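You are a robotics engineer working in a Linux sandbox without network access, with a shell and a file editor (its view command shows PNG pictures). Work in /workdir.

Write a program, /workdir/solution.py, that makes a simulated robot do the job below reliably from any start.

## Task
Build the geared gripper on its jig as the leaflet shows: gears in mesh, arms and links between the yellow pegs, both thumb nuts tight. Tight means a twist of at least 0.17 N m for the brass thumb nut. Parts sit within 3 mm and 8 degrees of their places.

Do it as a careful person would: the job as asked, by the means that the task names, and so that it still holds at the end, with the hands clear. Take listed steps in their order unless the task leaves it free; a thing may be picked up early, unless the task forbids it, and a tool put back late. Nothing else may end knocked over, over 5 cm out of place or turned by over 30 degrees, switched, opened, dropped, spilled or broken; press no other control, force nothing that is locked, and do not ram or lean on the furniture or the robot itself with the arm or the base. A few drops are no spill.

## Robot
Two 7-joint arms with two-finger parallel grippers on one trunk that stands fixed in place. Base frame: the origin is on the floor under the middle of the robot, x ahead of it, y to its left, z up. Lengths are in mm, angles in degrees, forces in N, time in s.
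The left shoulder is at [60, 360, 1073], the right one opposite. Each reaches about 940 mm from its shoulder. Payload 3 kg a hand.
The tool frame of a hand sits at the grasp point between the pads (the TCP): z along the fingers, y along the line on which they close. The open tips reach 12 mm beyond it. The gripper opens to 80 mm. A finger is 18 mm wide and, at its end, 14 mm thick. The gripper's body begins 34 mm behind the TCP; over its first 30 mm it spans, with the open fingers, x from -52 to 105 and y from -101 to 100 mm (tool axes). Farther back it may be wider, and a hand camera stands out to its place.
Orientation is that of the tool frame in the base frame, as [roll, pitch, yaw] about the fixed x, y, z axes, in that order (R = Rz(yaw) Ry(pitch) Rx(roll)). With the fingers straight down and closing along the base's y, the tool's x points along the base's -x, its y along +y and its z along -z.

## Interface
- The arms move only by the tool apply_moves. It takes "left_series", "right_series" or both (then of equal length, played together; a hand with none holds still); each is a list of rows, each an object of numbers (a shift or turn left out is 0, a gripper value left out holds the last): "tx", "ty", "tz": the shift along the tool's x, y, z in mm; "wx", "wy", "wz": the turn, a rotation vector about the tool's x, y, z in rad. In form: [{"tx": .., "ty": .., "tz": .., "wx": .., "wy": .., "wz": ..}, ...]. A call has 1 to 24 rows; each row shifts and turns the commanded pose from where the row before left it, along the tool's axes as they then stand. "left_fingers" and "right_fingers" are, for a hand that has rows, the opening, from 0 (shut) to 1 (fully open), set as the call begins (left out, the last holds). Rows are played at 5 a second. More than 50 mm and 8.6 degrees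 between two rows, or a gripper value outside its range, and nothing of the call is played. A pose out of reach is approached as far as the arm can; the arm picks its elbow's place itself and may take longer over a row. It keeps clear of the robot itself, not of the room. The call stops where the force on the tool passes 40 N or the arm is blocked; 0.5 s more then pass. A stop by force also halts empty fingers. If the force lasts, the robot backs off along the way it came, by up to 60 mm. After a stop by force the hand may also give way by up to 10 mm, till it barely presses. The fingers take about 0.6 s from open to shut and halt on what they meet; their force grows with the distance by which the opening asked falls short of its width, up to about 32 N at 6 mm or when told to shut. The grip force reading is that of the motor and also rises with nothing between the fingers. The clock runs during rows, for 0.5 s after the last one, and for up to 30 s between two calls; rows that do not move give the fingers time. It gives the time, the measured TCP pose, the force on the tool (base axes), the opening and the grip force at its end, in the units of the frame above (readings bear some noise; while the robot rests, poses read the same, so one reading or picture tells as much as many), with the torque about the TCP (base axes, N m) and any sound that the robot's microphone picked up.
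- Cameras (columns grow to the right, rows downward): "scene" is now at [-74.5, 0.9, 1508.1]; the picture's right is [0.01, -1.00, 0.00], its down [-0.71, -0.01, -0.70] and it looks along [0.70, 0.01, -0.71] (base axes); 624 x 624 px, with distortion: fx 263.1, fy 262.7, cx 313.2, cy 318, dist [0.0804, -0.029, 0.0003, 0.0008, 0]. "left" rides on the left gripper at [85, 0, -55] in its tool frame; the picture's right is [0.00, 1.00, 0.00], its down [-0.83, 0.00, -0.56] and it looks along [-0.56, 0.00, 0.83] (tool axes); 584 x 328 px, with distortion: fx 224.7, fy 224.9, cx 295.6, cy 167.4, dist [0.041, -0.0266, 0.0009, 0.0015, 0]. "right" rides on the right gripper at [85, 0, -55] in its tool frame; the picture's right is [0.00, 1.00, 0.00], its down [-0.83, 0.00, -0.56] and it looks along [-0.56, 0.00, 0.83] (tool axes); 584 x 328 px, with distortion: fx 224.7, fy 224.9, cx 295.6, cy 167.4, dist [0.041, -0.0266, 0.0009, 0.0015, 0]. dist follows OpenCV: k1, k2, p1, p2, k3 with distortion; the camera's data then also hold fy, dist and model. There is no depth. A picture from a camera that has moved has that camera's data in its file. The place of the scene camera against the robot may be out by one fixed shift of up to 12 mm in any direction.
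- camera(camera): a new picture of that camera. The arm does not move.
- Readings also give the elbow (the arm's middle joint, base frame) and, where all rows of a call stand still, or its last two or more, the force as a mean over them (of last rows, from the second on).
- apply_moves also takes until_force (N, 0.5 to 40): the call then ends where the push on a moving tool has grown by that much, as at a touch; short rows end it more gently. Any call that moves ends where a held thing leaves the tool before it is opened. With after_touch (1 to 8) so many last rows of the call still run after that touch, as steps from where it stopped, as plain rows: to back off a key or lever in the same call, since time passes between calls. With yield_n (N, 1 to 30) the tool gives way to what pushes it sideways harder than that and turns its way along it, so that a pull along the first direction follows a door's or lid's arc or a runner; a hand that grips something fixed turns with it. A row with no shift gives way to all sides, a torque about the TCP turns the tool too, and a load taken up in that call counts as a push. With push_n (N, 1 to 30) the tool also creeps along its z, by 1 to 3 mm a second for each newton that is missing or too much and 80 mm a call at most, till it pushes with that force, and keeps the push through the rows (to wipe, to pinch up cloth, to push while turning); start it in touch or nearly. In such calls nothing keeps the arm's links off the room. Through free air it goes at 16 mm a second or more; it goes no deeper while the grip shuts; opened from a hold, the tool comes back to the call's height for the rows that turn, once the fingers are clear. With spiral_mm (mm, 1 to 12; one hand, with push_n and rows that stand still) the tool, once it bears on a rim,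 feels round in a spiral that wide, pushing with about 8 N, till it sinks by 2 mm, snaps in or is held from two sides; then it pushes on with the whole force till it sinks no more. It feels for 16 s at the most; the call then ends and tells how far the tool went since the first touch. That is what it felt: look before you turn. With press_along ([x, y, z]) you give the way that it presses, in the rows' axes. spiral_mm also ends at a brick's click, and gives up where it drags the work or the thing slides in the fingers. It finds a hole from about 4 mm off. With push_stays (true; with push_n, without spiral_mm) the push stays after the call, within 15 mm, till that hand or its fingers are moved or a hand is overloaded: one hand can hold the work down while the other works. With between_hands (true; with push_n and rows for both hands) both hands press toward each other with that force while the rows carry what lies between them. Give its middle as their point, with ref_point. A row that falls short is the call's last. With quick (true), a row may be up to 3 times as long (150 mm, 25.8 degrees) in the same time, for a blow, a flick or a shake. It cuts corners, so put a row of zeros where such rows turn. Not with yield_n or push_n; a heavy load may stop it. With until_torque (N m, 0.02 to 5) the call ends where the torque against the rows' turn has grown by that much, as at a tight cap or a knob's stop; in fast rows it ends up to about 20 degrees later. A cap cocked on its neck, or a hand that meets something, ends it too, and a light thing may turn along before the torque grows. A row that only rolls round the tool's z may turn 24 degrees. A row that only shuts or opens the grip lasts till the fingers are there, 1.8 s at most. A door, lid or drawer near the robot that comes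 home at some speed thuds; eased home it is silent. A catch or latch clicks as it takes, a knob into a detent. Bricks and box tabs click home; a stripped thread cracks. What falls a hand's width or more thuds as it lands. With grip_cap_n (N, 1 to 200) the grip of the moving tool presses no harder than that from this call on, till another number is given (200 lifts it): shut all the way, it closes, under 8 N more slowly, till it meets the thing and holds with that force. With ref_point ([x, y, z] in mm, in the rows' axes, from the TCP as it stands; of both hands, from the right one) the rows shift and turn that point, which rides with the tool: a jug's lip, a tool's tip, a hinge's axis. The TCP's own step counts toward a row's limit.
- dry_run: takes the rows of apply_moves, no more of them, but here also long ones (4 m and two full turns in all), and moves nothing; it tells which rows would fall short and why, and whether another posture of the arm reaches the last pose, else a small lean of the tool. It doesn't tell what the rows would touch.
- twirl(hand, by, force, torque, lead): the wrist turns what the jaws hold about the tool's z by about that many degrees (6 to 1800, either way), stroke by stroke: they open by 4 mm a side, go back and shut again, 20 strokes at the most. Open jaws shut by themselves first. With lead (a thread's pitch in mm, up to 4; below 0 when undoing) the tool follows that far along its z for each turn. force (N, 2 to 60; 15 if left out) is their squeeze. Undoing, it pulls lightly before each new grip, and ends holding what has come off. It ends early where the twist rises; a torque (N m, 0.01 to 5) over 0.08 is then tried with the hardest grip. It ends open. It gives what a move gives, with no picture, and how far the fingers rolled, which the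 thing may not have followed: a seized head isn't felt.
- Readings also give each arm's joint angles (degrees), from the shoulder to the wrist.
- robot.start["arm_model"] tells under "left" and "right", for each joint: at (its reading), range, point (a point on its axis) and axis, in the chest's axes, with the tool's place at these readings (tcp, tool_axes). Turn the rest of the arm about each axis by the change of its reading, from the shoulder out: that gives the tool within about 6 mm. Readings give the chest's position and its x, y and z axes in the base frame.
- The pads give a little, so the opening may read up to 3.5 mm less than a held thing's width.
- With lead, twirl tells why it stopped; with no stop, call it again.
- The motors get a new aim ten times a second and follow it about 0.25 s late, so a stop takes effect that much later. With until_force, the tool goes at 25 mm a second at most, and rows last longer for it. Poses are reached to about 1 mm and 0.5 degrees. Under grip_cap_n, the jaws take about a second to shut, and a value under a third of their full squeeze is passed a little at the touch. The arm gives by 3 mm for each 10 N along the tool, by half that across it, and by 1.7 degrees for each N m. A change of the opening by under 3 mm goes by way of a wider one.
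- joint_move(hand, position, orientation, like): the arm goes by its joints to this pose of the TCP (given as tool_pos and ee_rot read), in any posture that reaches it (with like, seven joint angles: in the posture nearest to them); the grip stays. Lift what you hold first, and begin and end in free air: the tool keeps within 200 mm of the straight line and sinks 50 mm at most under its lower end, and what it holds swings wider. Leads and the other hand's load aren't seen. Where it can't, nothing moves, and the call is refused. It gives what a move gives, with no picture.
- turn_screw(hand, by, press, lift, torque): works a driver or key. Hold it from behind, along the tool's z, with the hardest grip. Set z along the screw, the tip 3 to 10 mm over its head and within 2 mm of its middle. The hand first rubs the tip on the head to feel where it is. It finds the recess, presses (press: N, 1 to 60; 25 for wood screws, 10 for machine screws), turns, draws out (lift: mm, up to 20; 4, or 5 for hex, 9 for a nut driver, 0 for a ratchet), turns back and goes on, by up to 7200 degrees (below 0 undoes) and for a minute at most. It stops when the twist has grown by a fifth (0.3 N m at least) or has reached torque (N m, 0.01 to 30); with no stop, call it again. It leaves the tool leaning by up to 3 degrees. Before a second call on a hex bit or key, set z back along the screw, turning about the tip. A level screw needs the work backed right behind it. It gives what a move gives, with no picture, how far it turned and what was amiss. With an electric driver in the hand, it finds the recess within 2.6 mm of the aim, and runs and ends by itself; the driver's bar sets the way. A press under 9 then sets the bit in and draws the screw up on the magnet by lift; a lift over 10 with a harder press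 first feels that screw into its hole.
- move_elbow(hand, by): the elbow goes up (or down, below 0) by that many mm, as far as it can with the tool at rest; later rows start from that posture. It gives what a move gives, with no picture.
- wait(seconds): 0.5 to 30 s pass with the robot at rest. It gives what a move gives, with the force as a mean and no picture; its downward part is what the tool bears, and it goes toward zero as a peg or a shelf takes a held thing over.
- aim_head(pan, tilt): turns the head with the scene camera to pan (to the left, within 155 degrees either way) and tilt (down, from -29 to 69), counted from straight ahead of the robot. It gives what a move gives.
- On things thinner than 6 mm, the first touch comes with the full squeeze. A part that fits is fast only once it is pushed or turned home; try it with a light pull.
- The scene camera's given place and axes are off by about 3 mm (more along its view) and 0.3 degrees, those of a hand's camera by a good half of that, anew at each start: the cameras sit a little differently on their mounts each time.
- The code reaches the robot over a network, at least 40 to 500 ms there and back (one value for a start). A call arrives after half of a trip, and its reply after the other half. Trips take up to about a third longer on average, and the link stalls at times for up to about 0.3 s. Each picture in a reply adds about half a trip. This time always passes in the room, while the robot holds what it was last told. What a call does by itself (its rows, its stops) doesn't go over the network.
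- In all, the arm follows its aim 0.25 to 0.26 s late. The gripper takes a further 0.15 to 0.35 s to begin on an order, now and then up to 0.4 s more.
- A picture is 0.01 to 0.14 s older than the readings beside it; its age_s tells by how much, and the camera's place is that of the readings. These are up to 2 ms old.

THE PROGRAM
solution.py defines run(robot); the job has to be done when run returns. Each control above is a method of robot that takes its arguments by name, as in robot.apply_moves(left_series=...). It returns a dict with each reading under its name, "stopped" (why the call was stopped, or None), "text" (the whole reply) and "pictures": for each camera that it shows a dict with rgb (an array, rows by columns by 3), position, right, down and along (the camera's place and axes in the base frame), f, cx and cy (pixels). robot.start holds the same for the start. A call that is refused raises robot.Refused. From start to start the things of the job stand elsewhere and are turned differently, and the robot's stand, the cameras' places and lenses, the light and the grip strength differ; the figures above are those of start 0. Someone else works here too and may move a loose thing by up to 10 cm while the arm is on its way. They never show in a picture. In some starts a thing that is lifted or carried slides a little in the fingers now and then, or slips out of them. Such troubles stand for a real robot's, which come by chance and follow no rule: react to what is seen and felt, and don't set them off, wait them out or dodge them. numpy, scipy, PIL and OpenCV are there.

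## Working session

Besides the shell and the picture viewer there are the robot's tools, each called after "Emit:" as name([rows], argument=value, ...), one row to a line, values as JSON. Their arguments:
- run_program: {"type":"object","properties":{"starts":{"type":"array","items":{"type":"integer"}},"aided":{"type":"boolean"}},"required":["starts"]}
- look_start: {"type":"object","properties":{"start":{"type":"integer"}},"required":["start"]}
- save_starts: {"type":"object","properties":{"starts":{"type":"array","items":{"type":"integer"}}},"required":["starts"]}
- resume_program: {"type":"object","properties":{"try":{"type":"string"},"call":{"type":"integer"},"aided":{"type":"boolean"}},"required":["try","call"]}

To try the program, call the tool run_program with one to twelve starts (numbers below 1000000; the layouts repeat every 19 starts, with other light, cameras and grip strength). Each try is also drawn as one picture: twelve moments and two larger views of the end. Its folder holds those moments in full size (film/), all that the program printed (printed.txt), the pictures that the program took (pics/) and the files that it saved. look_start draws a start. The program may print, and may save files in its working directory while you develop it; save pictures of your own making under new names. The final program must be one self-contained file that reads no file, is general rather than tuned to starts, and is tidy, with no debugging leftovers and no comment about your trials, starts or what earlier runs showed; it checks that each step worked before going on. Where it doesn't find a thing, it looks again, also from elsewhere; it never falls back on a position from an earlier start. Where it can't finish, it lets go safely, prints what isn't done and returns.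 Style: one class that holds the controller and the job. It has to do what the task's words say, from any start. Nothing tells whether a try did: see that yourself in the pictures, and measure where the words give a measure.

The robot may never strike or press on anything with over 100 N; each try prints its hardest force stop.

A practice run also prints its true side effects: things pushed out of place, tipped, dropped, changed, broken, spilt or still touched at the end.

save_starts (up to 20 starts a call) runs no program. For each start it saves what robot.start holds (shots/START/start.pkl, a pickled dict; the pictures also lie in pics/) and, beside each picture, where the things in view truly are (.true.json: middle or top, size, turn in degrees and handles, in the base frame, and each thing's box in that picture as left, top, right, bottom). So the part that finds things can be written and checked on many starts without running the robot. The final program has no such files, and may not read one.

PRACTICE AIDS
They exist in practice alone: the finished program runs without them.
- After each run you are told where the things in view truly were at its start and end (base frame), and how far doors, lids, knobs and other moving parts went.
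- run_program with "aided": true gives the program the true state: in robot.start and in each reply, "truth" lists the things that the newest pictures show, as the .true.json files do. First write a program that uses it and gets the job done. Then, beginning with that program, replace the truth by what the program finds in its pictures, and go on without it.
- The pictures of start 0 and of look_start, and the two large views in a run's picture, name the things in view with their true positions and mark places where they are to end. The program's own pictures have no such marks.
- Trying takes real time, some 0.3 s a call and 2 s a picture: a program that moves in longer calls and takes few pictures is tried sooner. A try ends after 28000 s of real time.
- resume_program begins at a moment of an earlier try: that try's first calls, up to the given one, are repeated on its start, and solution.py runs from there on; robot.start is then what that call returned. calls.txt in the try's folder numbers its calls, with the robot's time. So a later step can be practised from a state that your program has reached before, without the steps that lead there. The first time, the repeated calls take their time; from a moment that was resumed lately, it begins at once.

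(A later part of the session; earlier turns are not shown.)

```bash
cd /workdir; cat /tmp/v5.out | tail -8; for s in 0 2 8; do echo "== $s"; grep -E "HUNTED|DROP|grip |slipped|no hand|fingers|TRIAL|held |release|lie flat" runs/028_start$s/log.txt | cut -c1-230; done
```

```text
== nut 75 pct 0/5/50 sight,share: [[0.79, 1.0, 1.0], [0.5, 0.54, 0.7]]
 bad 18 miss 0
    009_start10 left_sur0 nut det 1.00 0.68 331.42 0.39 7.39 [714. 230.]
    009_start10 left_sur3 nut det 1.00 0.72 280.18 0.39 7.15 [714. 230.]
    009_start10 left_sur4 nut det 1.00 0.65 394.17 0.31 6.26 [752. 159.]
    009_start13 left_sur1 nut det 1.00 0.67 297.57 0.29 6.14 [812. 191.]
    009_start13 left_sur2 nut det 1.00 0.77 239.31 0.50 6.99 [727. 162.]
    009_start13 left_sur2 nut det 1.00 0.68 274.31 0.50 6.91 [812. 191.]
== 0
[ 132.1 #76] held nut 23.4 [-0.76, -0.14, -19.01, 0.0, 0.14, 0.07] ref [-0.71, -0.14, -19.01, 0.0, -0.11, 0.07]
[ 139.6 #79] DROP front nut
[ 151.8 #87] HUNTED nut [585.86, -66.3, 754.5, -2.23, -1.79, 179.96] [586. -66. 750.] [([586.0, -67.0, 747.0], 41.0, 180)]
[ 166.1 #89] grip left nut grasp [1.09, -0.0, -1.68, 180.0, 15.0, 180.0] at [584.72, -66.25, 756.14, -2.22, -16.79, -0.04] open 37.0
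[ 174.2 #95] held nut 23.3 [0.73, 0.01, -2.01, -179.97, -15.01, 179.88] ref [1.89, 0.01, -3.09, -179.97, -26.29, 179.87]
[ 188.8 #101] release [724.8, 230.73, 760.0, -78.2, 50.0, 4.9] F [-0.1  0.6 -0.3] w 23.1
[ 211.8 #116] HUNTED nut [725.21, 225.37, 752.85, -174.74, -37.74, 93.98] [725. 229. 753.] [([724.0, 232.0, 753.0], 8.0, 90)]
[ 229.9 #118] grip left nut grasp [11.6, 2.69, 9.36, 0.0, 90.0, -0.0] at [722.0, 235.02, 764.08, -82.3, -3.15, 22.19] open 31.0
[ 237.9 #124] held nut 20.5 [9.33, -2.79, -15.55, 55.14, -89.55, -55.14] ref [9.17, -2.79, -16.91, 14.02, -88.48, -14.02]
[ 237.9 #125]    reply stopped in row 3 (left hand): the held thing left the tool; the commanded pose is now the measured one [] [721.7, 234.2, 781.9] F [-0.6, -0.7, 1.0] T [0.03, 0.01, 0.01]
the nut slipped out of the fingers
[ 240.2 #125] release [721.5, 235.03, 781.6, -82.2, -3.5, 22.4] F [-0.6 -0.7  1. ] w 0.0
[ 266.7 #143] HUNTED nut [811.63, 237.96, 747.87, -92.37, -19.29, -34.07] [814. 239. 751.] [([820.0, 239.0, 753.0], 5.0, 90)]
no hand has room to take the nut from where it fell
[ 266.7 #143] release [703.2, 189.63, 836.8, 61.0, 0.1, -0.4] F [ 0.9 -0.4 -0.6] w 80.0
[ 300.8 #159] HUNTED nut [820.85, 232.29, 753.26, -175.51, -28.8, 90.8] [821. 236. 753.] [([820.0, 239.0, 753.0], 5.0, 90)]
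no hand has room to take the nut from where it fell
[ 300.8 #159] release [759.6, 210.53, 859.9, 38.8, 0.0, 0.1] F [ 0.2 -0.8 -0.4] w 80.0
[ 332.9 #173] HUNTED nut [819.92, 231.76, 753.51, -175.99, 4.5, 93.45] [820. 236. 753.] [([820.0, 239.0, 753.0], 5.0, 90)]
no hand has room to take the nut from where it fell
TRIAL front nut False 1 t 332.9
[ 364.9 #186] held pinion 10.9 [0.06, 0.05, -24.8, -22.5, 0.11, 0.08] ref [0.06, 0.05, -25.26, -22.5, 0.11, 0.08]
[ 373.5 #189] DROP pinion
[ 386.0 #197] HUNTED pinion [646.89, -103.36, 757.66, -38.32, -0.16, 0.2] [ 647. -103.  762.] [([647.0, -103.0, 771.0], 143.0, 1)]
[ 393.8 #198] grip right pinion grasp [0.0, 0.0, 26.0, 22.5, 0.0, 0.0] at [646.77, -103.38, 783.66, 74.18, -0.12, -0.22] open 23.5
[ 401.4 #204] held pinion 10.5 [0.35, 0.02, -26.12, -22.5, -0.05, 0.08] ref [0.35, 0.02, -25.95, -22.5, -0.05, 0.08]
[ 413.2 #210] release [699.95, -147.67, 766.27, 97.5, 0.2, 0.2] F [-0.5 -0.1 -0.1] w 10.6
[ 429.5 #220] HUNTED pinion [699.31, -147.68, 740.68, 165.79, 0.03, 0.51] [ 699. -148.  745.] [([700.0, -147.0, 753.0], 166.0, 0)]
TRIAL pinion True 1 t 429.5
[ 505.9 #249] held nut 23.7 [-0.12, -0.13, -18.91, 0.0, 0.14, 0.06] ref [-0.05, -0.13, -18.89, 0.0, -0.26, 0.06]
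[ 512.7 #252] DROP front nut
[ 525.1 #260] HUNTED nut [672.37, -68.22, 771.12, 78.68, -36.85, -93.46] [668. -67. 771.] [([661.0, -66.0, 771.0], -102.0, 90)]
[ 537.8 #261] grip left nut grasp [12.2, 0.95, 11.87, 0.0, 60.0, 0.0] at [660.15, -65.85, 782.76, -17.48, -32.52, 8.18] open 29.0
[ 546.1 #267] held nut 23.7 [5.22, -0.84, -15.64, -0.7, -60.1, 0.8] ref [5.35, -0.84, -14.78, -0.72, -61.09, 0.83]
[ 561.7 #273] release [742.7, 156.53, 757.1, -135.0, 49.9, -0.4] F [-0.8 -0.2 -0.2] w 23.7
[ 581.6 #283] HUNTED nut [756.35, 167.72, 758.09, -9.96, 25.87, 176.05] [755. 168. 755.] [([753.0, 167.0, 747.0], 162.0, 180)]
[ 611.6 #286] grip left nut grasp [-7.6, -0.34, 2.78, 180.0, -75.0, 180.0] at [748.31, 167.27, 758.94, -178.26, 48.92, -4.64] open 33.0
[ 619.7 #292] held nut 23.0 [-4.7, 0.32, -7.46, -179.5, 74.56, -179.48] ref [-4.68, 0.32, -6.91, -179.54, 72.93, -179.53]
[ 639.2 #300] release [744.1, 161.73, 761.9, 15.4, -30.1, -0.1] F [-0.2 -0.2 -0.4] w 23.0
[ 654.7 #310] HUNTED nut [762.95, 166.76, 753.24, -74.95, -15.2, 88.23] [759. 166. 753.] [([752.0, 164.0, 753.0], -73.0, 90)]
[ 682.1 #312] grip left nut grasp [4.33, 0.0, 12.25, 0.0, 60.0, 0.0] at [751.22, 163.72, 757.94, 14.71, -28.29, -0.24] open 37.0
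[ 690.4 #318] held nut 23.6 [8.89, -0.01, -8.75, 0.09, -60.21, -0.1] ref [8.87, -0.01, -9.4, 0.08, -58.51, -0.09]
[ 694.2 #321]    reply stopped in row 10 (left hand): the held thing left the tool; the commanded pose is now the measured one [] [711.2, 162.1, 813.6] F [0.3, 0.2, -0.3] T [0.03, 0.0, 0.02]
the nut slipped out of the fingers
[ 697.0 #321] release [711.0, 162.93, 813.3, -40.7, 0.3, 0.4] F [ 0.3  0.2 -0.3] w 0.1
[ 713.7 #332] HUNTED nut [683.66, 169.24, 740.03, -79.28, 0.28, 0.16] [684. 169. 744.] [([684.0, 169.0, 747.0], -179.0, 0)]
TRIAL front nut True 1 t 713.7
[ 733.9 #342] held nut 23.3 [-0.59, -0.17, -19.31, -0.0, 0.21, -0.04] ref [-0.52, -0.17, -19.3, -0.0, -0.1, -0.04]
[ 741.2 #345] DROP front nut
[ 754.6 #353] HUNTED nut [636.89, -106.17, 757.84, -51.41, -0.25, 0.54] [ 637. -106.  762.] [([637.0, -107.0, 765.0], -171.0, 0)]
[ 763.6 #355] grip left nut grasp [0.0, 0.0, 14.75, 0.0, 0.0, 0.0] at [636.74, -106.2, 772.59, -66.41, -0.11, 0.58] open 37.0
[ 771.6 #361] held nut 23.5 [0.36, -0.06, -14.92, 0.0, 0.33, 0.25] ref [0.37, -0.06, -14.9, 0.0, 0.21, 0.25]
[ 784.1 #367] release [604.2, -52.47, 755.4, -15.2, -0.4, -0.4] F [-0.3  0.1  0.6] w 23.5
[ 799.3 #377] HUNTED nut [604.42, -52.61, 740.16, -128.14, 1.03, 0.79] [604. -53. 744.] [([604.0, -53.0, 747.0], -120.0, 0)]
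TRIAL front nut True 1 t 799.3
[ 829.4 #390] held pinion 11.0 [0.26, -0.19, -24.68, -22.5, 0.22, 0.04] ref [0.26, -0.19, -24.7, -22.5, 0.22, 0.04]
[ 837.4 #393] DROP pinion
[ 849.9 #401] HUNTED pinion [716.43, -118.83, 757.86, 47.49, -2.64, 0.9] [ 716. -119.  762.] [([716.0, -119.0, 771.0], 48.0, 3)]
[ 859.3 #402] grip right pinion grasp [0.0, 0.0, 26.0, 22.5, 0.0, 0.0] at [715.92, -119.99, 783.83, 24.97, -2.1, 1.85] open 23.5
[ 867.4 #408] held pinion 10.5 [0.17, 0.04, -26.43, -22.5, 0.15, 0.04] ref [0.17, 0.04, -26.79, -22.5, 0.15, 0.04]
[ 880.7 #414] release [700.95, -148.27, 766.87, 97.6, 0.2, -0.1] F [ 0.8 -0.3  2.1] w 10.4
[ 897.6 #424] HUNTED pinion [701.03, -148.52, 740.48, 165.7, 0.41, 0.03] [ 701. -149.  744.] [([701.0, -148.0, 753.0], 121.0, 0)]
TRIAL pinion True 1 t 897.6
[ 919.7 #434] held nut 23.8 [0.58, -0.03, -19.78, 0.0, -0.02, -0.07] ref [0.73, -0.03, -19.79, 0.0, -0.77, -0.07]
[ 926.0 #437] DROP front nut
[ 939.1 #445] HUNTED nut [602.77, -183.0, 741.1, 143.82, -20.56, 3.01] [ 604. -184.  745.] [([608.0, -185.0, 747.0], -10.0, 180)]
[ 954.2 #447] grip right nut grasp [-1.47, 0.02, 15.04, 0.0, -15.0, 0.0] at [606.21, -184.99, 755.68, -20.84, 5.62, 2.5] open 37.0
the fingers met something beside the nut
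[ 961.0 #451] release [606.95, -184.87, 762.07, -20.9, 5.5, 2.6] F [-0.1  0.8  0.4] w 37.3
[ 978.1 #462] HUNTED nut [603.23, -188.87, 740.89, -6.13, 17.06, -16.67] [ 604. -188.  745.] [([608.0, -185.0, 747.0], -10.0, 180)]
[ 994.2 #464] grip right nut grasp [4.31, 0.7, 21.64, 0.0, 15.0, 0.0] at [606.67, -185.66, 762.46, -153.29, -8.09, 5.26] open 37.0
the fingers met something beside the nut
[1000.9 #468] release [606.95, -185.37, 769.17, -153.4, -8.0, 5.4] F [ 0.2 -0.2 -0.2] w 36.7
[1021.4 #479] HUNTED nut [603.53, -188.49, 740.64, 146.23, -5.67, 21.41] [ 605. -187.  744.] [([608.0, -185.0, 747.0], -10.0, 180)]
[1038.1 #481] grip right nut grasp [-4.19, -0.76, 21.94, 0.0, -15.0, 0.0] at [606.52, -185.34, 762.57, 27.73, 6.42, -5.55] open 37.0
the fingers met something beside the nut
[1044.7 #485] release [606.75, -185.67, 768.87, 27.9, 6.4, -5.8] F [ 0.5 -0.4  0.2] w 37.3
[1061.7 #496] HUNTED nut [601.92, -185.68, 740.88, -102.59, -6.77, -24.89] [ 604. -186.  744.] [([608.0, -185.0, 747.0], -10.0, 180)]
[1079.0 #498] grip right nut grasp [3.86, 0.03, 19.9, 0.0, 15.0, 0.0] at [607.08, -185.52, 760.48, -179.07, -10.73, 0.33] open 37.0
[1087.3 #504] held nut 22.9 [1.89, -0.05, -21.08, 0.01, -15.14, -0.03] ref [0.3, -0.05, -21.82, 0.01, -8.21, -0.03]
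the nut slipped out of the fingers
TRIAL front nut False 0 t 1089.6
[1089.6 #505] release [608.15, -187.17, 814.67, -179.1, -10.6, 0.3] F [ 0.3  0.4 -0.2] w 0.0
== 2
[ 124.7 #76] held nut 23.9 [-0.01, -0.34, -20.23, -0.0, -0.03, 0.13] ref [0.09, -0.34, -20.23, -0.0, -0.49, 0.13]
[ 131.7 #79] DROP front nut
[ 144.1 #87] HUNTED nut [615.56, 50.41, 757.69, -151.33, 0.59, 0.3] [616.  50. 762.] [([616.0, 50.0, 765.0], 92.0, 0)]
[ 153.2 #89] grip left nut grasp [0.0, 0.0, 14.75, 0.0, 0.0, 0.0] at [615.39, 50.4, 772.44, -1.33, -0.66, 0.03] open 37.0
[ 160.9 #95] held nut 24.1 [1.15, -0.5, -14.6, -0.0, -0.13, 0.05] ref [1.17, -0.5, -14.61, -0.0, -0.34, 0.05]
[ 173.6 #101] release [627.25, -46.19, 756.02, -90.2, 0.1, 0.1] F [0.1 0.6 0.8] w 24.1
[ 189.2 #111] HUNTED nut [627.17, -47.63, 739.28, 25.88, -0.7, -0.28] [627. -48. 743.] [([627.0, -48.0, 747.0], 4.0, 0)]
TRIAL front nut True 2 t 189.2
[ 217.6 #124] held pinion 10.7 [1.52, 0.26, -25.68, -22.5, -0.0, -0.0] ref [1.52, 0.26, -25.65, -22.5, -0.0, -0.0]
[ 224.1 #127] DROP pinion
[ 236.3 #135] HUNTED pinion [558.69, 41.43, 739.9, 103.68, 0.58, 0.02] [559.  41. 744.] [([559.0, 42.0, 753.0], 104.0, 0)]
TRIAL pinion True 1 t 236.3
[ 258.7 #145] held nut 23.7 [1.06, 0.03, -19.61, 0.0, -0.04, -0.15] ref [1.11, 0.03, -19.62, 0.0, -0.33, -0.15]
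the nut slipped out of the fingers
[ 262.4 #147] release [617.37, 50.53, 805.75, 50.8, 0.0, -0.3] F [0.7 0.1 0.1] w 0.4
[ 278.1 #158] HUNTED nut [618.24, 51.58, 757.58, -115.53, 0.57, -0.61] [618.  52. 762.] [([619.0, 52.0, 765.0], -20.0, 0)]
[ 287.9 #160] grip right nut grasp [0.0, 0.0, 14.75, 0.0, 0.0, 0.0] at [618.32, 51.38, 772.33, 34.47, -0.19, 0.82] open 31.0
[ 295.7 #166] held nut 24.1 [0.41, 0.04, -14.51, -0.0, 0.06, -0.4] ref [0.44, 0.04, -14.49, -0.0, -0.25, -0.4]
[ 307.7 #172] release [627.57, -47.37, 754.35, 74.9, 0.2, 0.6] F [ 0.   0.2 -0.3] w 24.1
[ 322.7 #182] HUNTED nut [627.61, -47.23, 739.51, -147.3, 0.8, -0.17] [628. -47. 744.] [([628.0, -47.0, 747.0], 20.0, 0)]
[ 340.5 #192] held nut 24.1 [0.26, 0.14, -19.74, -0.0, -0.02, 0.03] ref [0.22, 0.14, -19.76, -0.0, 0.19, 0.03]
[ 346.6 #195] DROP front nut
[ 358.5 #203] HUNTED nut [618.67, 196.27, 753.9, -92.52, 1.43, -178.58] [619. 196. 750.] [([619.0, 197.0, 747.0], -69.0, 180)]
[ 374.7 #205] grip right nut grasp [1.11, 0.19, -2.6, 180.0, 15.0, 180.0] at [617.51, 196.44, 756.48, -2.94, -16.41, 1.49] open 37.0
[ 382.6 #211] held nut 24.0 [0.73, -0.18, -3.03, -179.96, -15.02, 179.84] ref [0.73, -0.18, -3.03, -179.96, -15.02, 179.84]
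the nut slipped out of the fingers
[ 385.6 #212] release [617.37, 195.63, 816.75, -3.1, -16.5, 1.4] F [-0.9  0.1  0. ] w 3.3
[ 402.5 #223] HUNTED nut None None [([742.0, 275.0, 754.0], 75.0, 133)]
TRIAL front nut True 1 t 440.8
the fingers met something beside the nut
[ 472.0 #263] release [764.95, 286.61, 773.52, 91.7, 15.0, 0.2] F [ 0.5 -0.5 -0.4] w 37.0
[ 500.9 #282] held nut 23.7 [0.13, 0.0, -19.88, -0.0, -0.13, 0.0] ref [0.59, 0.0, -21.46, -0.0, -2.36, 0.0]
[ 507.2 #285] DROP front nut
[ 519.7 #293] HUNTED nut [594.57, 121.7, 754.0, 110.33, 1.0, 177.83] [595. 122. 750.] [([595.0, 121.0, 747.0], 46.0, 180)]
[ 537.2 #295] grip left nut grasp [1.24, 0.32, -2.9, 180.0, 15.0, 180.0] at [594.65, 122.97, 756.91, -85.29, -15.39, 2.44] open 37.0
[ 545.0 #301] held nut 23.6 [0.47, -0.33, -3.27, 179.98, -15.34, -179.91] ref [0.59, -0.33, -1.98, 179.97, -16.82, -179.91]
[ 558.9 #307] release [671.35, 260.61, 760.92, -146.9, 50.2, -5.0] F [0.2 0.  0.2] w 23.6
[ 576.8 #317] HUNTED nut [670.6, 253.35, 751.98, 129.02, 40.64, 88.25] [674. 256. 752.] [([676.0, 258.0, 753.0], -54.0, 90)]
[ 595.3 #320] grip left nut grasp [5.63, -0.06, 11.06, 0.0, 75.0, 0.0] at [679.19, 260.12, 757.86, -138.68, -13.63, -4.47] open 37.0
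[ 603.2 #326] held nut 23.6 [8.6, -0.01, -9.1, 1.62, -74.85, -1.68] ref [8.6, -0.01, -9.1, 1.62, -74.85, -1.68]
[ 624.0 #335] release [676.65, 267.81, 757.32, 89.1, 50.3, -0.1] F [-0.3  0.1 -0.5] w 23.6
[ 643.2 #347] HUNTED nut [677.01, 267.47, 739.59, 56.28, -0.62, -0.63] [677. 267. 744.] [([677.0, 267.0, 747.0], 150.0, 0)]
TRIAL front nut True 2 t 643.2
[ 663.2 #357] held pinion 10.7 [0.08, -0.58, -24.0, -22.5, -0.07, 0.14] ref [0.08, -0.58, -24.03, -22.5, -0.07, 0.14]
[ 669.6 #360] DROP pinion
[ 682.1 #368] HUNTED pinion None None [([387.0, 98.0, 13.0], -143.0, 0)]
[ 698.3 #381] HUNTED pinion None None [([387.0, 98.0, 13.0], -143.0, 0)]
TRIAL pinion True 0 t 728.9
[ 751.1 #415] held nut 23.3 [-0.02, -0.36, -18.64, -0.0, -0.02, 0.12] ref [0.05, -0.36, -18.63, -0.0, -0.44, 0.12]
[ 757.9 #418] DROP front nut
[ 769.4 #426] HUNTED nut [557.01, 12.25, 740.75, 61.86, 1.31, 25.63] [559.  12. 744.] [([563.0, 10.0, 747.0], -132.0, 180)]
[ 782.4 #428] grip left nut grasp [-4.95, 1.25, 19.81, 0.0, -30.0, 0.0] at [560.22, 9.47, 760.77, -2.12, -6.69, 11.4] open 37.0
[ 790.2 #433] release [561.05, 8.81, 764.02, -1.9, -6.8, 10.9] F [-0.3  0.1 -0.4] w 12.2
the fingers shut to 12.2 mm on the nut
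[ 791.6 #434] release [562.05, 7.91, 763.82, -1.9, -7.0, 10.8] F [ 0.5 -0.1  0. ] w 37.1
[ 807.8 #445] HUNTED nut [563.59, 15.93, 739.94, -19.92, 6.58, 21.11] [563.  14. 744.] []
[ 853.8 #463] HUNTED nut [537.06, 16.39, 740.33, 175.97, -23.95, -6.23] [539.  16. 744.] []
[ 869.4 #465] grip left nut grasp [-2.5, 0.0, 14.08, 0.0, -30.0, 0.0] at [540.49, 15.27, 754.17, -20.19, -5.3, -0.54] open 37.0
[ 877.2 #471] held nut 23.5 [-4.97, -0.04, -14.03, -0.11, 30.25, -0.21] ref [-5.18, -0.04, -15.16, -0.11, 32.24, -0.21]
[ 895.0 #477] release [672.75, 264.41, 759.62, 15.4, -29.9, -0.5] F [ 0.7 -0.6  0.5] w 23.5
[ 910.4 #487] HUNTED nut [678.52, 264.93, 740.76, -75.09, 12.95, -19.22] [680. 264. 744.] [([684.0, 263.0, 747.0], -119.0, 180)]
[ 924.8 #489] grip left nut grasp [-2.68, 0.02, 14.5, 0.0, -30.0, 0.0] at [681.51, 263.74, 755.14, -13.52, -7.04, 1.95] open 37.0
[ 932.8 #495] held nut 23.2 [-4.39, -0.01, -14.34, 0.0, 29.77, 0.0] ref [-3.13, -0.01, -14.52, 0.0, 19.0, 0.0]
[ 949.9 #501] release [671.25, 264.91, 758.52, -0.3, -30.1, 0.1] F [ 0.9 -0.6  0.1] w 23.2
[ 964.4 #511] HUNTED nut [673.98, 263.04, 740.76, -157.54, -23.84, -7.67] [676. 263. 744.] [([680.0, 263.0, 747.0], -102.0, 180)]
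[ 978.5 #513] grip left nut grasp [-2.5, 0.0, 14.08, 0.0, -30.0, 0.0] at [677.66, 263.22, 754.58, 5.6, -5.03, 0.76] open 37.0
[ 986.4 #519] held nut 23.4 [-5.05, 0.01, -12.54, 0.04, 29.81, 0.07] ref [-5.14, 0.01, -13.64, 0.04, 30.93, 0.07]
[1003.5 #525] release [674.35, 263.41, 759.32, 14.7, -30.3, -0.1] F [ 0.2 -0.1 -0.6] w 23.4
[1019.7 #535] HUNTED nut [673.55, 263.58, 740.38, 119.58, -8.49, 23.56] [675. 264. 744.] [([679.0, 264.0, 747.0], -91.0, 180)]
[1035.3 #537] grip left nut grasp [-2.83, 0.03, 14.8, 0.0, -30.0, 0.0] at [677.21, 264.05, 755.0, 15.64, -5.14, 2.32] open 37.0
[1043.0 #543] held nut 23.6 [-4.82, 0.01, -12.83, 0.12, 30.09, 0.23] ref [-5.45, 0.01, -13.35, 0.13, 38.19, 0.25]
[1059.8 #549] release [672.75, 263.31, 757.92, 15.0, -30.1, -0.0] F [ 0.3  0.2 -0.1] w 23.6
[1075.0 #559] HUNTED nut [672.47, 264.59, 740.42, 10.69, 25.05, 5.97] [674. 264. 744.] [([678.0, 264.0, 747.0], -79.0, 180)]
[1094.3 #561] grip left nut grasp [-2.5, 0.0, 14.08, 0.0, -30.0, 0.0] at [676.33, 264.48, 754.19, -5.31, -4.31, -1.07] open 37.0
[1102.1 #567] held nut 23.2 [-4.34, 0.08, -13.71, 0.18, 30.1, 0.36] ref [-4.17, 0.08, -14.05, 0.18, 28.42, 0.35]
[1118.5 #573] release [672.25, 263.11, 757.82, 14.9, -29.9, 0.2] F [-0.7  0.1  0.3] w 23.2
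[1133.4 #583] HUNTED nut [672.24, 262.5, 740.55, 98.65, 3.92, 24.97] [674. 263. 744.] [([678.0, 264.0, 747.0], -59.0, 180)]
[1147.8 #585] grip left nut grasp [-2.79, 0.03, 14.7, 0.0, -30.0, 0.0] at [675.91, 263.36, 755.04, 22.02, -4.85, 2.47] open 37.0
[1155.6 #591] held nut 23.6 [-4.48, -0.06, -13.59, -0.08, 30.17, -0.15] ref [-4.48, -0.06, -13.59, -0.08, 30.17, -0.15]
[1173.7 #597] release [671.75, 262.51, 759.22, 14.9, -29.9, -0.0] F [-0.2  0.  -0.9] w 23.6
[1188.7 #607] HUNTED nut [675.74, 265.13, 740.92, -14.63, 24.06, -7.3] [677. 265. 745.] [([682.0, 265.0, 747.0], -69.0, 180)]
[1219.8 #610] grip left nut grasp [2.5, 0.0, 14.08, 0.0, 30.0, 0.0] at [679.44, 265.35, 754.73, -177.96, 4.92, 0.37] open 37.0
[1227.6 #616] held nut 23.9 [5.01, 0.01, -13.94, -0.02, -30.33, 0.04] ref [5.05, 0.01, -13.73, -0.02, -30.78, 0.04]
[1248.9 #622] release [677.85, 263.81, 759.32, -15.2, 29.7, -0.1] F [ 0.6 -1.1 -0.1] w 23.1
a part that fell does not come to lie flat
[1251.8 #624] release [676.55, 263.91, 813.72, -15.2, 29.7, 0.0] F [0.3 0.7 0.3] w 33.5
[1268.1 #635] HUNTED nut [666.2, 266.71, 740.39, -48.19, 22.65, -13.54] [668. 266. 744.] [([672.0, 265.0, 747.0], 92.0, 180)]
[1298.1 #638] grip left nut grasp [2.5, 0.0, 14.08, 0.0, 30.0, 0.0] at [670.01, 265.58, 754.12, 164.44, 3.8, -0.31] open 37.0
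[1306.0 #644] held nut 23.3 [5.35, -0.01, -12.63, 0.04, -29.91, -0.08] ref [5.19, -0.01, -11.82, 0.04, -27.95, -0.07]
[1329.7 #651] release [676.85, 263.21, 756.52, -14.9, 30.2, -0.2] F [ 0.2  0.4 -0.2] w 23.3
[1344.6 #661] HUNTED nut [668.32, 265.93, 740.53, 7.51, 23.21, 11.52] [670. 265. 744.] [([674.0, 264.0, 747.0], -89.0, 180)]
[1365.0 #663] grip left nut grasp [-2.7, -0.02, 14.49, 0.0, -30.0, 0.0] at [672.04, 264.83, 754.75, -24.2, -4.31, -2.19] open 37.0
[1373.0 #669] held nut 23.8 [-5.15, 0.0, -14.53, -0.03, 30.06, -0.06] ref [-4.98, 0.0, -14.68, -0.03, 28.59, -0.06]
[1390.8 #675] release [672.45, 264.21, 759.02, -0.4, -30.1, 0.3] F [ 1.   0.2 -1.2] w 23.8
[1406.0 #685] HUNTED nut [669.94, 264.81, 741.01, 122.97, -21.88, 14.11] [672. 264. 745.] [([676.0, 262.0, 747.0], -65.0, 180)]
[1428.5 #687] grip left nut grasp [-2.5, 0.0, 14.08, 0.0, -30.0, 0.0] at [673.54, 263.34, 754.77, -24.13, -4.16, -0.55] open 37.0
[1436.3 #693] held nut 23.7 [-4.67, 0.04, -12.95, 0.11, 30.04, 0.21] ref [-5.77, 0.04, -12.51, 0.13, 44.72, 0.25]
[1454.3 #699] release [671.85, 263.61, 758.52, -0.1, -30.1, -0.1] F [ 0.2  0.2 -1.2] w 23.7
[1469.5 #709] HUNTED nut [675.69, 263.87, 740.28, -172.52, -11.4, -18.93] [677. 263. 744.] [([679.0, 260.0, 747.0], -44.0, 180)]
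[1486.7 #711] grip left nut grasp [-1.32, -0.0, 14.64, 0.0, -15.0, 0.0] at [678.32, 260.51, 754.35, -54.38, 6.98, -0.7] open 37.0
[1494.5 #717] held nut 23.5 [-1.95, 0.06, -14.85, 0.06, 15.23, 0.23] ref [-2.02, 0.06, -15.58, 0.06, 15.83, 0.23]
[1510.3 #723] release [553.05, 49.81, 757.52, -15.1, -15.2, -0.1] F [-0.6 -0.4 -0.6] w 23.5
[1525.0 #733] HUNTED nut [551.32, 53.22, 740.46, -137.02, 1.03, -26.06] [552.  52. 744.] [([556.0, 49.0, 747.0], -4.0, 180)]
[1545.6 #735] grip left nut grasp [-3.95, 1.68, 20.99, 0.0, -15.0, 0.0] at [554.34, 48.67, 761.18, -17.73, 7.26, 13.71] open 33.0
[1553.2 #740] release [554.75, 47.21, 764.32, -17.8, 7.2, 13.3] F [-0.9 -0.1  7.3] w 12.0
the fingers shut to 12.0 mm on the nut
[1555.4 #741] release [554.65, 47.31, 764.22, -17.8, 7.2, 13.3] F [0.3 0.3 0.4] w 33.0
[1571.7 #752] HUNTED nut [549.04, 53.91, 740.92, -152.0, -14.2, -21.78] [551.  53. 745.] []
[1584.4 #754] grip left nut grasp [-3.04, 0.1, 15.21, 0.0, -30.0, 0.0] at [552.18, 51.52, 755.93, -21.17, -4.57, 4.66] open 33.0
[1592.2 #760] held nut 23.9 [-4.36, -0.12, -14.2, -0.04, 29.98, -0.08] ref [-3.8, -0.12, -14.03, -0.04, 24.93, -0.08]
[1609.8 #766] release [671.35, 263.71, 758.42, -0.2, -30.1, 0.3] F [ 0.2 -0.4  0.4] w 23.9
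[1624.8 #776] HUNTED nut [674.77, 264.01, 753.69, -118.23, 0.82, -178.03] [675. 264. 750.] [([675.0, 264.0, 747.0], 41.0, 180)]
[1644.1 #779] grip left nut grasp [2.73, 0.17, -2.29, 180.0, 30.0, 180.0] at [677.1, 265.31, 756.06, -148.96, -28.29, 1.47] open 29.0
[1652.0 #785] held nut 23.6 [1.17, -0.17, -3.02, -179.93, -30.45, 179.86] ref [1.29, -0.17, -1.52, -179.93, -31.91, 179.86]
[1673.5 #794] release [675.65, 269.11, 758.12, 89.3, 50.0, -0.1] F [ 0.1  0.2 -0.3] w 23.6
[1692.8 #806] HUNTED nut [644.25, 271.14, 751.7, -3.98, 15.36, 88.17] [644. 267. 752.] [([644.0, 264.0, 753.0], 179.0, 90)]
[1709.0 #808] grip left nut grasp [7.04, 0.02, 12.33, 0.0, 60.0, 0.0] at [643.54, 259.05, 759.11, 86.3, -28.23, 0.42] open 37.0
[1716.7 #814] held nut 23.7 [7.28, 0.03, -12.14, -0.37, -60.05, 0.42] ref [7.29, 0.03, -11.74, -0.37, -60.1, 0.43]
[1730.2 #820] release [675.85, 268.41, 756.72, 89.7, 50.2, -0.5] F [ 1.1 -0.5  0. ] w 23.7
[1751.4 #832] HUNTED nut [675.85, 264.29, 739.78, -117.2, 0.18, -0.08] [676. 264. 744.] [([676.0, 264.0, 747.0], -133.0, 0)]
TRIAL front nut True 2 t 1751.4
[1751.4 #832] release [647.85, 228.21, 838.12, 51.0, 0.1, -0.2] F [-0.3 -0.4  1.1] w 80.0
== 8
[ 121.7 #74] held nut 23.8 [0.18, -0.06, -19.31, 0.0, 0.16, 0.04] ref [0.28, -0.06, -19.33, 0.0, -0.35, 0.04]
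[ 128.9 #77] DROP front nut
[ 141.2 #85] HUNTED nut [679.56, -67.33, 757.1, 95.32, 0.52, -1.01] [679. -67. 761.] [([680.0, -67.0, 765.0], 35.0, 0)]
[ 152.4 #87] grip left nut grasp [0.0, 0.0, 14.75, 0.0, 0.0, 0.0] at [679.29, -67.22, 771.84, -69.68, -0.77, 0.84] open 33.0
[ 160.1 #93] held nut 23.7 [-0.28, -0.09, -15.2, 0.0, 0.04, 0.04] ref [-0.32, -0.09, -15.23, 0.0, 0.41, 0.04]
[ 173.1 #99] release [555.42, -3.77, 755.73, 0.0, -0.1, -0.2] F [0.9 0.7 0. ] w 23.7
[ 187.7 #109] HUNTED nut [554.49, -3.86, 739.5, -34.29, -0.76, 0.86] [554.  -4. 744.] [([555.0, -4.0, 747.0], 105.0, 0)]
TRIAL front nut True 2 t 187.7
[ 208.2 #119] held pinion 11.0 [0.08, -0.27, -25.34, -22.5, -0.07, -0.47] ref [0.08, -0.27, -25.34, -22.5, -0.07, -0.47]
[ 214.3 #122] DROP pinion
[ 226.1 #130] HUNTED pinion [689.6, -5.03, 755.64, 80.3, -4.75, 9.46] [690.  -5. 760.] [([690.0, -7.0, 771.0], 165.0, 1)]
[ 252.1 #131] grip left pinion grasp [-1.2, -0.5, 25.83, 22.5, -15.0, 0.0] at [692.35, -7.16, 781.27, -31.94, -4.45, 0.79] open 23.5
[ 259.7 #137] held pinion 10.8 [-4.88, 0.06, -25.73, -23.2, 14.07, -5.82] ref [-4.88, 0.06, -25.73, -23.2, 14.07, -5.82]
[ 278.5 #147] release [529.42, -49.67, 766.23, -22.5, -15.2, -0.1] F [-0.2 -0.2  0.1] w 10.8
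[ 293.1 #157] HUNTED pinion [528.83, -49.31, 739.61, 42.04, 0.39, -0.13] [529. -49. 744.] [([529.0, -49.0, 753.0], 177.0, 0)]
TRIAL pinion True 1 t 293.1
[ 312.7 #167] held nut 23.7 [-0.1, -0.1, -19.29, -0.0, 0.42, -0.16] ref [-0.04, -0.1, -19.29, -0.0, 0.09, -0.16]
[ 318.9 #170] DROP front nut
[ 330.8 #178] HUNTED nut [562.06, -90.25, 739.66, -159.85, 0.87, 0.1] [562. -90. 744.] [([563.0, -90.0, 747.0], -39.0, 0)]
TRIAL front nut True 2 t 330.8
[ 349.4 #188] held nut 23.8 [0.07, -0.04, -18.6, 0.0, 0.02, 0.04] ref [0.16, -0.04, -18.62, 0.0, -0.45, 0.04]
[ 354.6 #191] DROP front nut
[ 366.5 #199] HUNTED nut [529.47, -7.76, 753.52, 55.38, -1.14, 179.95] [530.  -8. 750.] [([530.0, -7.0, 747.0], 179.0, 180)]
[ 383.0 #201] grip left nut grasp [2.6, 0.11, -2.23, 180.0, 30.0, 180.0] at [529.09, -5.22, 755.78, -80.09, -29.22, 0.96] open 29.0
[ 390.6 #207] held nut 23.7 [1.55, -0.11, -3.19, 179.98, -30.13, -179.95] ref [1.58, -0.11, -1.84, 179.98, -30.51, -179.95]
[ 427.3 #220] release [627.32, 304.33, 759.43, -89.7, 50.0, 0.3] F [-0.4 -0.3 -0.1] w 23.6
[ 443.7 #230] HUNTED nut [614.82, 302.21, 751.85, -176.72, 41.54, 92.49] [615. 306. 752.] [([615.0, 310.0, 753.0], -179.0, 90)]
[ 461.6 #232] grip left nut grasp [11.95, -0.46, 12.0, 0.0, 60.0, 0.0] at [614.73, 314.59, 763.41, -86.36, -31.8, -4.03] open 33.0
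[ 469.2 #238] held nut 23.6 [4.8, 0.44, -16.71, 0.09, -60.03, -0.1] ref [4.8, 0.44, -16.71, 0.09, -60.03, -0.1]
[ 526.6 #261] release [628.12, 320.93, 757.43, 89.8, 49.9, -0.1] F [ 0.3  0.  -0.1] w 23.6
[ 547.2 #274] HUNTED nut [627.93, 310.55, 739.48, -162.52, 0.58, -0.09] [628. 311. 743.] [([628.0, 311.0, 747.0], -47.0, 0)]
TRIAL front nut True 2 t 547.2
[ 568.0 #284] held pinion 11.1 [0.84, -0.26, -25.4, -22.5, -0.11, 0.21] ref [0.84, -0.26, -25.36, -22.5, -0.11, 0.21]
[ 573.8 #287] DROP pinion
[ 586.4 #295] HUNTED pinion [685.93, 1.47, 756.98, 99.8, -2.08, -0.28] [686.   1. 761.] [([687.0, -1.0, 771.0], 134.0, 1)]
[ 597.8 #296] grip left pinion grasp [0.0, 0.0, 26.0, 22.5, 0.0, 0.0] at [685.97, 0.52, 782.97, 32.27, -1.05, 1.82] open 23.5
[ 605.2 #302] held pinion 11.1 [-0.38, 0.03, -26.09, -22.5, 0.49, -0.14] ref [-0.38, 0.03, -25.39, -22.5, 0.49, -0.14]
[ 624.6 #312] release [531.62, -2.57, 765.43, -22.6, -0.3, -0.1] F [ 0.9 -0.2  1.7] w 11.0
[ 638.8 #322] HUNTED pinion [530.94, -2.58, 739.6, 124.15, -0.01, 0.08] [531.  -3. 744.] [([531.0, -2.0, 753.0], 79.0, 0)]
TRIAL pinion True 1 t 638.8
[ 659.9 #332] held nut 23.6 [-0.57, 0.01, -20.96, 0.0, -0.21, -0.11] ref [-0.5, 0.01, -20.97, 0.0, -0.54, -0.11]
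[ 666.9 #335] DROP front nut
[ 678.7 #343] HUNTED nut [714.38, 17.81, 757.1, -122.49, 0.97, 0.7] [714.  18. 761.] [([715.0, 18.0, 765.0], 26.0, 0)]
[ 688.0 #345] grip left nut grasp [0.0, 0.0, 14.75, 0.0, 0.0, 0.0] at [714.09, 17.7, 771.85, -17.51, -0.93, 0.75] open 37.0
[ 695.7 #351] held nut 23.9 [0.73, -0.12, -14.9, -0.0, 0.33, -0.18] ref [0.72, -0.12, -14.92, -0.0, 0.42, -0.18]
[ 708.1 #357] release [556.02, -51.77, 756.33, -0.0, -0.7, 0.0] F [ 0.1 -0.4 -0.6] w 23.9
[ 722.7 #367] HUNTED nut [556.34, -51.98, 739.14, -44.35, -0.48, 0.75] [556. -52. 743.] [([557.0, -52.0, 747.0], 44.0, 0)]
TRIAL front nut True 2 t 722.7
[ 722.7 #367] release [515.82, -66.97, 837.33, 20.5, 0.1, -0.1] F [-0.1  0.6 -0.5] w 79.7
```

```bash
cd /workdir/dev; cat st.py; cat load.py; cat /tmp/v5.out | head -60
```

```text
from load import *
import re
from multiprocessing import Pool
cv2.setNumThreads(1)
TN={'link': 'straight link', 'pinion': 'drive pinion', 'cover': 'cover plate', 'nut': 'brass thumb nut'}
def tmid(item):
    P=np.vstack([at_height(s.outline,z) for s in item.shape for z in (s.low,s.high)]); return moved(item.pose,(P.min(0)+P.max(0))/2)
def setup(run,ns):
    D=dbg(run); V=[dview(D[n]) for n in ns]; b=builder(run,ns[-1]); b.setbacks=0
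    it=iter(V); b.look=lambda:next(it); b.travel=lambda *a,**k:None; b.is_clear=lambda *a:True
    return D,V,b
def case(a):
    run,ns,kind,spot=a; D,V,b=setup(run,ns)
    t0=time.time(); r=b.hunt(kind,np.array(spot)); dt=time.time()-t0
    T=[t for n in ns for t in D[n]['truth'] or [] if t['name']==TN.get(kind,kind)]
    t=min(T,key=lambda t:norm(np.array(t['centre'][:2])-(spot[:2] if r is None else tmid(r)[:2])),default=dict(centre=None,yaw=0,tilt=0))
    if r is None: return f'{run} {ns} {kind} {dt:.0f}s NONE | {t["centre"]} {t["tilt"]}',[]
    others=b.assembly()+b.loose; q=fit(V,[r],others,spans=[2])[1]; err=norm(tmid(r)-t['centre'])
    return f"{run} {ns[-1]} {kind} {dt:.0f}s q {q:.2f} mid {tmid(r).round()} h {heading(r.pose):.0f} lean {lean(r.pose):.0f} | {t['centre']} {t['yaw']} {t['tilt']} {'BAD' if err>3.5 or abs(lean(r.pose)-t['tilt'])>6 else ''}"+''.join(f'\n      L{l} r{ro}: '+' '.join(f'q{q:.2f}/c{c:.1f}/l{lean(p):.0f}/e{norm(tmid(thing(kind,p))-t[chr(99)+"entre"]):.0f}' for p,q,c,g in [T_[0]]+sorted(T_,key=lambda t:-t[1])[:2]) for l,ro,T_ in getattr(find_stray,'dbg',[])),[draw(x,[r],3,10,others) for x in V]
def last3(run,a,b): return [n for n in dbg(run) if a<=n<=b][-3:]
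def cases(pat):
    C=[]
    for r in sorted(glob.glob('/workdir/runs/%s*'%pat)):
        name=r.split('/')[-1]; seen=set()
        for l in open(r+'/log.txt'):
            m=re.search(r"DROP (.*?) (\d+) (\d+) spot \[(.*?)\].*STRAY",l)
            if m: C.append((name,last3(name,int(m[2]),int(m[3])),m[1],eval(m[4])))
            m=re.search(r"HUNT (.*?) \[(.*?)\]",l)
            if m: spot=eval(m[2])
            m=re.search(r"#(\d+)\] HUNTED (.*?) (\[|None)",l)
            if m and l[-30:] not in seen: seen.add(l[-30:]); C.append((name,last3(name,0,int(m[1])),m[2],spot))
    return C
if __name__=='__main__':
    C=[c for p in sys.argv[1].split(',') for c in cases(p) if len(sys.argv)<3 or re.search(sys.argv[2],f'{c[0]} {c[1][-1]} {c[2]}')]
    ims=[]
    for s,im in Pool(2).imap(case,C): print(s,flush=True); ims+=im
    if ims: sheet('/tmp/a.png',ims)
import pickle,glob,sys,time
src=''.join(open(f).read() for f in sorted(glob.glob('/workdir/src/[a-y]_*.py')))
open('/workdir/dev/main.py','w').write(src)
from main import *
import main
def campose(pic,cal=np.zeros(6)):
    T=np.eye(4); T[:3,:3]=Rotation.from_matrix(np.array([pic['right'],pic['down'],pic['along']]).T).as_matrix(); T[:3,3]=pic['position']; return T@frame(*cal)
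MOUNT=np.eye(4); MOUNT[:3,:3]=Rotation.from_matrix(np.array([[0,1,0],[.827,0,.5622],[.5622,0,-.827]]).T).as_matrix(); MOUNT[:3,3]=(-85,0,55)
def mkview(s,cal=np.zeros(6)):
    w=s['read'][s['hand']+'_gripper_width']; H=campose(s['pic'])@inv(MOUNT)
    return make_view(s['pic'],campose(s['pic'],cal),[Record(shape=fingers(w),pose=H)])
def shots(run): return {s['tag']:s for s in pickle.load(open(f'/workdir/runs/{run}/shots.pkl','rb'))}
def tpose(t):
    n=t['name']; x,y,z=t['centre']; a=t.get('yaw',0)
    if n=='gear arm': return thing('gear arm',frame(x,y,740,a)@frame(-14.3))
    if n=='straight link': return thing('link',frame(x,y,740,a)@frame(-22.3))
    if n=='cover plate': return thing('cover',frame(x,y,740,a+90)@frame(.85))
    if n=='brass thumb nut': return thing('nut',frame(x,y,740,a))
    if n=='drive pinion': return thing('pinion',frame(x,y,740,a))
    if n=='left jaw': return thing('left jaw',frame(x,y,740,a+90)@frame(-37.6,13.3))
    if n=='right jaw': return thing('right jaw',frame(x,y,740,a+90)@frame(-37.6,-13.3))
    if n=='gripper jig': return thing('jig',frame(x,y,757.8,a+90)@frame(-35))
def draw(view,things,sc=4,pad=14,others=(),size=None):
    P,E,N,n=trace(view,things,others,2)
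    allp=np.vstack([moved(t.pose,at_height(s.outline,z)) for t in things for s in t.shape for z in (s.low,s.high)]); u=project(view,allp)
    x0,y0=np.clip(u.min(0)-pad,0,(570,315)).astype(int); x1,y1=np.clip(u.max(0)+pad,10,600).astype(int)
    im=cv2.resize(np.clip(view.rgb[y0:y1,x0:x1]*1.3,0,255).astype(np.uint8),None,fx=sc,fy=sc,interpolation=cv2.INTER_CUBIC)
    f=lambda p:np.round(((p-[x0,y0]+.5)*sc-.5)).astype(np.int32)
    for t in list(things)+view.occluders:
        for s in t.shape:
            for r in [s.slices[0][a:b,:2] for a,b in zip(s.ends,s.ends[1:])]: cv2.polylines(im,[f(project(view,moved(t.pose,at_height(r,s.high))))],True,(0,255,255),1)
            cv2.polylines(im,[f(project(view,moved(t.pose,at_height(s.outline,s.low))))],True,(0,90,255),1)
    for e in f(E): cv2.circle(im,tuple(map(int,e)),1,(255,0,0),-1)
    return im[::-1,::-1]
def sheet(fn,ims,W=1560):
    rows=[[]];w=0
    for i in ims:
        i=i[:,:W]
        if w+i.shape[1]>W: rows.append([]); w=0
        rows[-1].append(i); w+=i.shape[1]
    out=[]
    for r in rows:
        h=max(i.shape[0] for i in r); r=np.hstack([np.pad(i,((0,h-i.shape[0]),(0,0),(0,0))) for i in r]); out.append(np.pad(r,((0,0),(0,W-r.shape[1]),(0,0))))
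    cv2.imwrite(fn,np.vstack(out)[...,::-1])
np.set_printoptions(precision=2,suppress=True,linewidth=170)

def dbg(run):
    run=sorted(glob.glob(f'/workdir/runs/{run}*'))[0] if '/' not in run else run
    D=pickle.load(open(run+'/dbg.pkl','rb')); out={}
    F=sorted([f for f in glob.glob(run+'/pics/*.png') if not f.split('/')[-1].startswith('000')],key=lambda f:int(f.split('/')[-1].split('_')[0]))
    for s,f in zip(D['shots'],F):
        s['file']=f; out[s['n']]=s
    return out
def dview(s):
    p=dict(s['pic']); p['rgb']=cv2.imread(s['file'])[...,::-1]; c=camera_pose(p); H=c@inv(CAMERA)
    v=make_view(p,c@s['cor'],[Record(shape=fingers(s['width']),pose=H)]); v.hand=H
    v.jig=thing('jig',s['jig']) if s['jig'] is not None else None
    v.mounted={n:thing(SEATS[n].kind,s['jig']@q) for n,q in s['mounted'].items()}; v.loose=[thing(*l) for l in s['loose']]
    v.held=thing(s['held'][0],H@s['held'][1]) if s['held'] and s['held'][1] is not None else None
    return v
def full(v,sc=1.3): return cv2.resize(np.clip(v.rgb*1.2,0,255).astype(np.uint8)[::-1,::-1],None,fx=sc,fy=sc,interpolation=cv2.INTER_CUBIC)

def builder(run,n=None):
    run=sorted(glob.glob(f'/workdir/runs/{run}*'))[0]
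    D=pickle.load(open(run+'/dbg.pkl','rb')); s=[x for x in D['shots'] if n is None or x['n']<=n][-1]
    b=Builder.__new__(Builder); b.chart=Record(**D['chart']); b.hand=s['hand']; b.jig=thing('jig',s['jig']); b.mounted=dict(s['mounted'])
    b.loose=[thing(*l) for l in s['loose']]; b.held=None; b.done=set(); b.misses=[]; b.lost=[]; b.aim=camera_pose(s['pic'])@inv(CAMERA); b.pose=lambda:b.aim
    return b
def relief_img(b,sc=1):
    r=b.relief(); h=r.heights-b.chart.table
    im=cv2.applyColorMap((np.clip(h,0,200)**.5*18).astype(np.uint8),cv2.COLORMAP_TURBO)[...,::-1].copy()
    im=im.transpose(1,0,2)[::-1,::-1]
    return np.ascontiguousarray(im[60:560,150:1130])

def rechart(b,run,upto=10**6):
    b.chart=make_chart(thing('jig',frame(*(b.chart.ground[0,0]+(340,640)),b.chart.table+JIG_HEIGHT)))
    for n,s in dbg(run).items():
        if 10<n<=upto and (n>22 and s['hand']=='left' or n>46):
            v=dview(s)
            if v.held is None: carve(b.chart,v,[v.jig,*v.mounted.values(),*v.loose])
time 4.280434186969485
== gear arm 70 pct 0/5/50 sight,share: [[0.91, 0.99, 1.0], [0.81, 0.87, 0.94]]
 bad 0 miss 0
== link 73 pct 0/5/50 sight,share: [[0.77, 0.92, 1.0], [0.7, 0.8, 0.99]]
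 bad 1 miss 1
    009_start5 right_sur0 link det 1.00 0.93 245.96 0.55 179.68 [ 577. -178.]
    009_start10 right_part1 link miss 1.00 0.90 203.09 0 0 [ 74. 162.]
== pinion 36 pct 0/5/50 sight,share: [[0.82, 0.88, 1.0], [0.67, 0.71, 0.8]]
 bad 0 miss 0
== left jaw 54 pct 0/5/50 sight,share: [[0.8, 0.96, 1.0], [0.68, 0.8, 0.9]]
 bad 0 miss 0
== right jaw 40 pct 0/5/50 sight,share: [[0.87, 1.0, 1.0], [0.77, 0.85, 0.92]]
 bad 0 miss 0
== cover 63 pct 0/5/50 sight,share: [[0.85, 0.88, 1.0], [0.92, 0.93, 0.96]]
 bad 0 miss 0
== nut 75 pct 0/5/50 sight,share: [[0.79, 1.0, 1.0], [0.5, 0.54, 0.7]]
 bad 18 miss 0
    009_start10 left_sur0 nut det 1.00 0.68 331.42 0.39 7.39 [714. 230.]
    009_start10 left_sur3 nut det 1.00 0.72 280.18 0.39 7.15 [714. 230.]
    009_start10 left_sur4 nut det 1.00 0.65 394.17 0.31 6.26 [752. 159.]
    009_start13 left_sur1 nut det 1.00 0.67 297.57 0.29 6.14 [812. 191.]
    009_start13 left_sur2 nut det 1.00 0.77 239.31 0.50 6.99 [727. 162.]
    009_start13 left_sur2 nut det 1.00 0.68 274.31 0.50 6.91 [812. 191.]
```

```bash
cd /workdir/dev; time python st.py 028 'nut' 2>&1 | cut -c1-170
```

```text
028_start0 87 nut 9s q 0.54 mid [586. -66. 747.] h 13 lean 178 | [586.0, -67.0, 747.0] 41.0 180 
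028_start0 [108, 113, 116] nut 9s NONE | [724.0, 232.0, 753.0] 90
028_start0 143 nut 8s q 0.37 mid [813. 238. 756.] h -91 lean 40 | [820.0, 239.0, 753.0] 5.0 90 BAD
028_start0 260 nut 9s q 0.49 mid [665. -67. 771.] h 78 lean 93 | [661.0, -66.0, 771.0] -102.0 90 BAD
028_start0 283 nut 18s q 0.53 mid [751. 169. 748.] h 60 lean 22 | [753.0, 167.0, 747.0] 162.0 180 BAD
028_start0 310 nut 18s q 0.47 mid [753. 165. 752.] h 111 lean 86 | [752.0, 164.0, 753.0] -73.0 90 
028_start0 332 nut 4s q 1.00 mid [684. 169. 748.] h 62 lean 0 | [684.0, 169.0, 747.0] -179.0 0 
028_start0 353 nut 6s q 0.99 mid [ 637. -106.  765.] h -51 lean 1 | [637.0, -107.0, 765.0] -171.0 0 
028_start0 377 nut 5s q 1.00 mid [604. -53. 748.] h -165 lean 2 | [604.0, -53.0, 747.0] -120.0 0 
028_start0 445 nut 10s q 0.48 mid [ 605. -184.  748.] h -83 lean 20 | [608.0, -185.0, 747.0] -10.0 180 BAD
028_start2 87 nut 5s q 0.98 mid [616.  50. 765.] h 150 lean 1 | [616.0, 50.0, 765.0] 92.0 0 
028_start2 111 nut 5s q 1.00 mid [627. -48. 747.] h 26 lean 1 | [627.0, -48.0, 747.0] 4.0 0 
028_start2 158 nut 5s q 0.97 mid [618.  51. 765.] h -146 lean 1 | [619.0, 52.0, 765.0] -20.0 0 
028_start2 182 nut 5s q 1.00 mid [628. -47. 747.] h -26 lean 1 | [628.0, -47.0, 747.0] 20.0 0 
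028_start2 203 nut 9s q 0.51 mid [619. 196. 746.] h 172 lean 178 | [619.0, 197.0, 747.0] -69.0 180 
028_start2 [218, 221, 223] nut 0s NONE | [742.0, 275.0, 754.0] 133
028_start2 293 nut 9s q 0.55 mid [595. 122. 746.] h 105 lean 178 | [595.0, 121.0, 747.0] 46.0 180 
028_start2 317 nut 11s q 0.55 mid [675. 257. 755.] h -56 lean 94 | [676.0, 258.0, 753.0] -54.0 90 
028_start2 347 nut 6s q 1.00 mid [677. 267. 747.] h -70 lean 1 | [677.0, 267.0, 747.0] 150.0 0 
028_start2 426 nut 10s q 0.50 mid [560.  11. 747.] h -127 lean 26 | [563.0, 10.0, 747.0] -132.0 180 BAD
multiprocessing.pool.RemoteTraceback: 
"""
Traceback (most recent call last):
  File "/workdir/dev/st.py", line 18, in case
    others=b.assembly()+b.loose; q=fit(V,[r],others,spans=[2])[1]; err=norm(tmid(r)-t['centre'])
                                                                            ~~~~~~~^~~~~~~~~~~~
TypeError: unsupported operand type(s) for -: 'float' and 'NoneType'
"""

The above exception was the direct cause of the following exception:

Traceback (most recent call last):
  File "/workdir/dev/st.py", line 36, in <module>
    for s,im in Pool(2).imap(case,C): print(s,flush=True); ims+=im
                ~~~~~~~~~~~~^^^^^^^^
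TypeError: unsupported operand type(s) for -: 'float' and 'NoneType'
real	1m34.638s
user	2m28.361s
sys	0m32.083s
```

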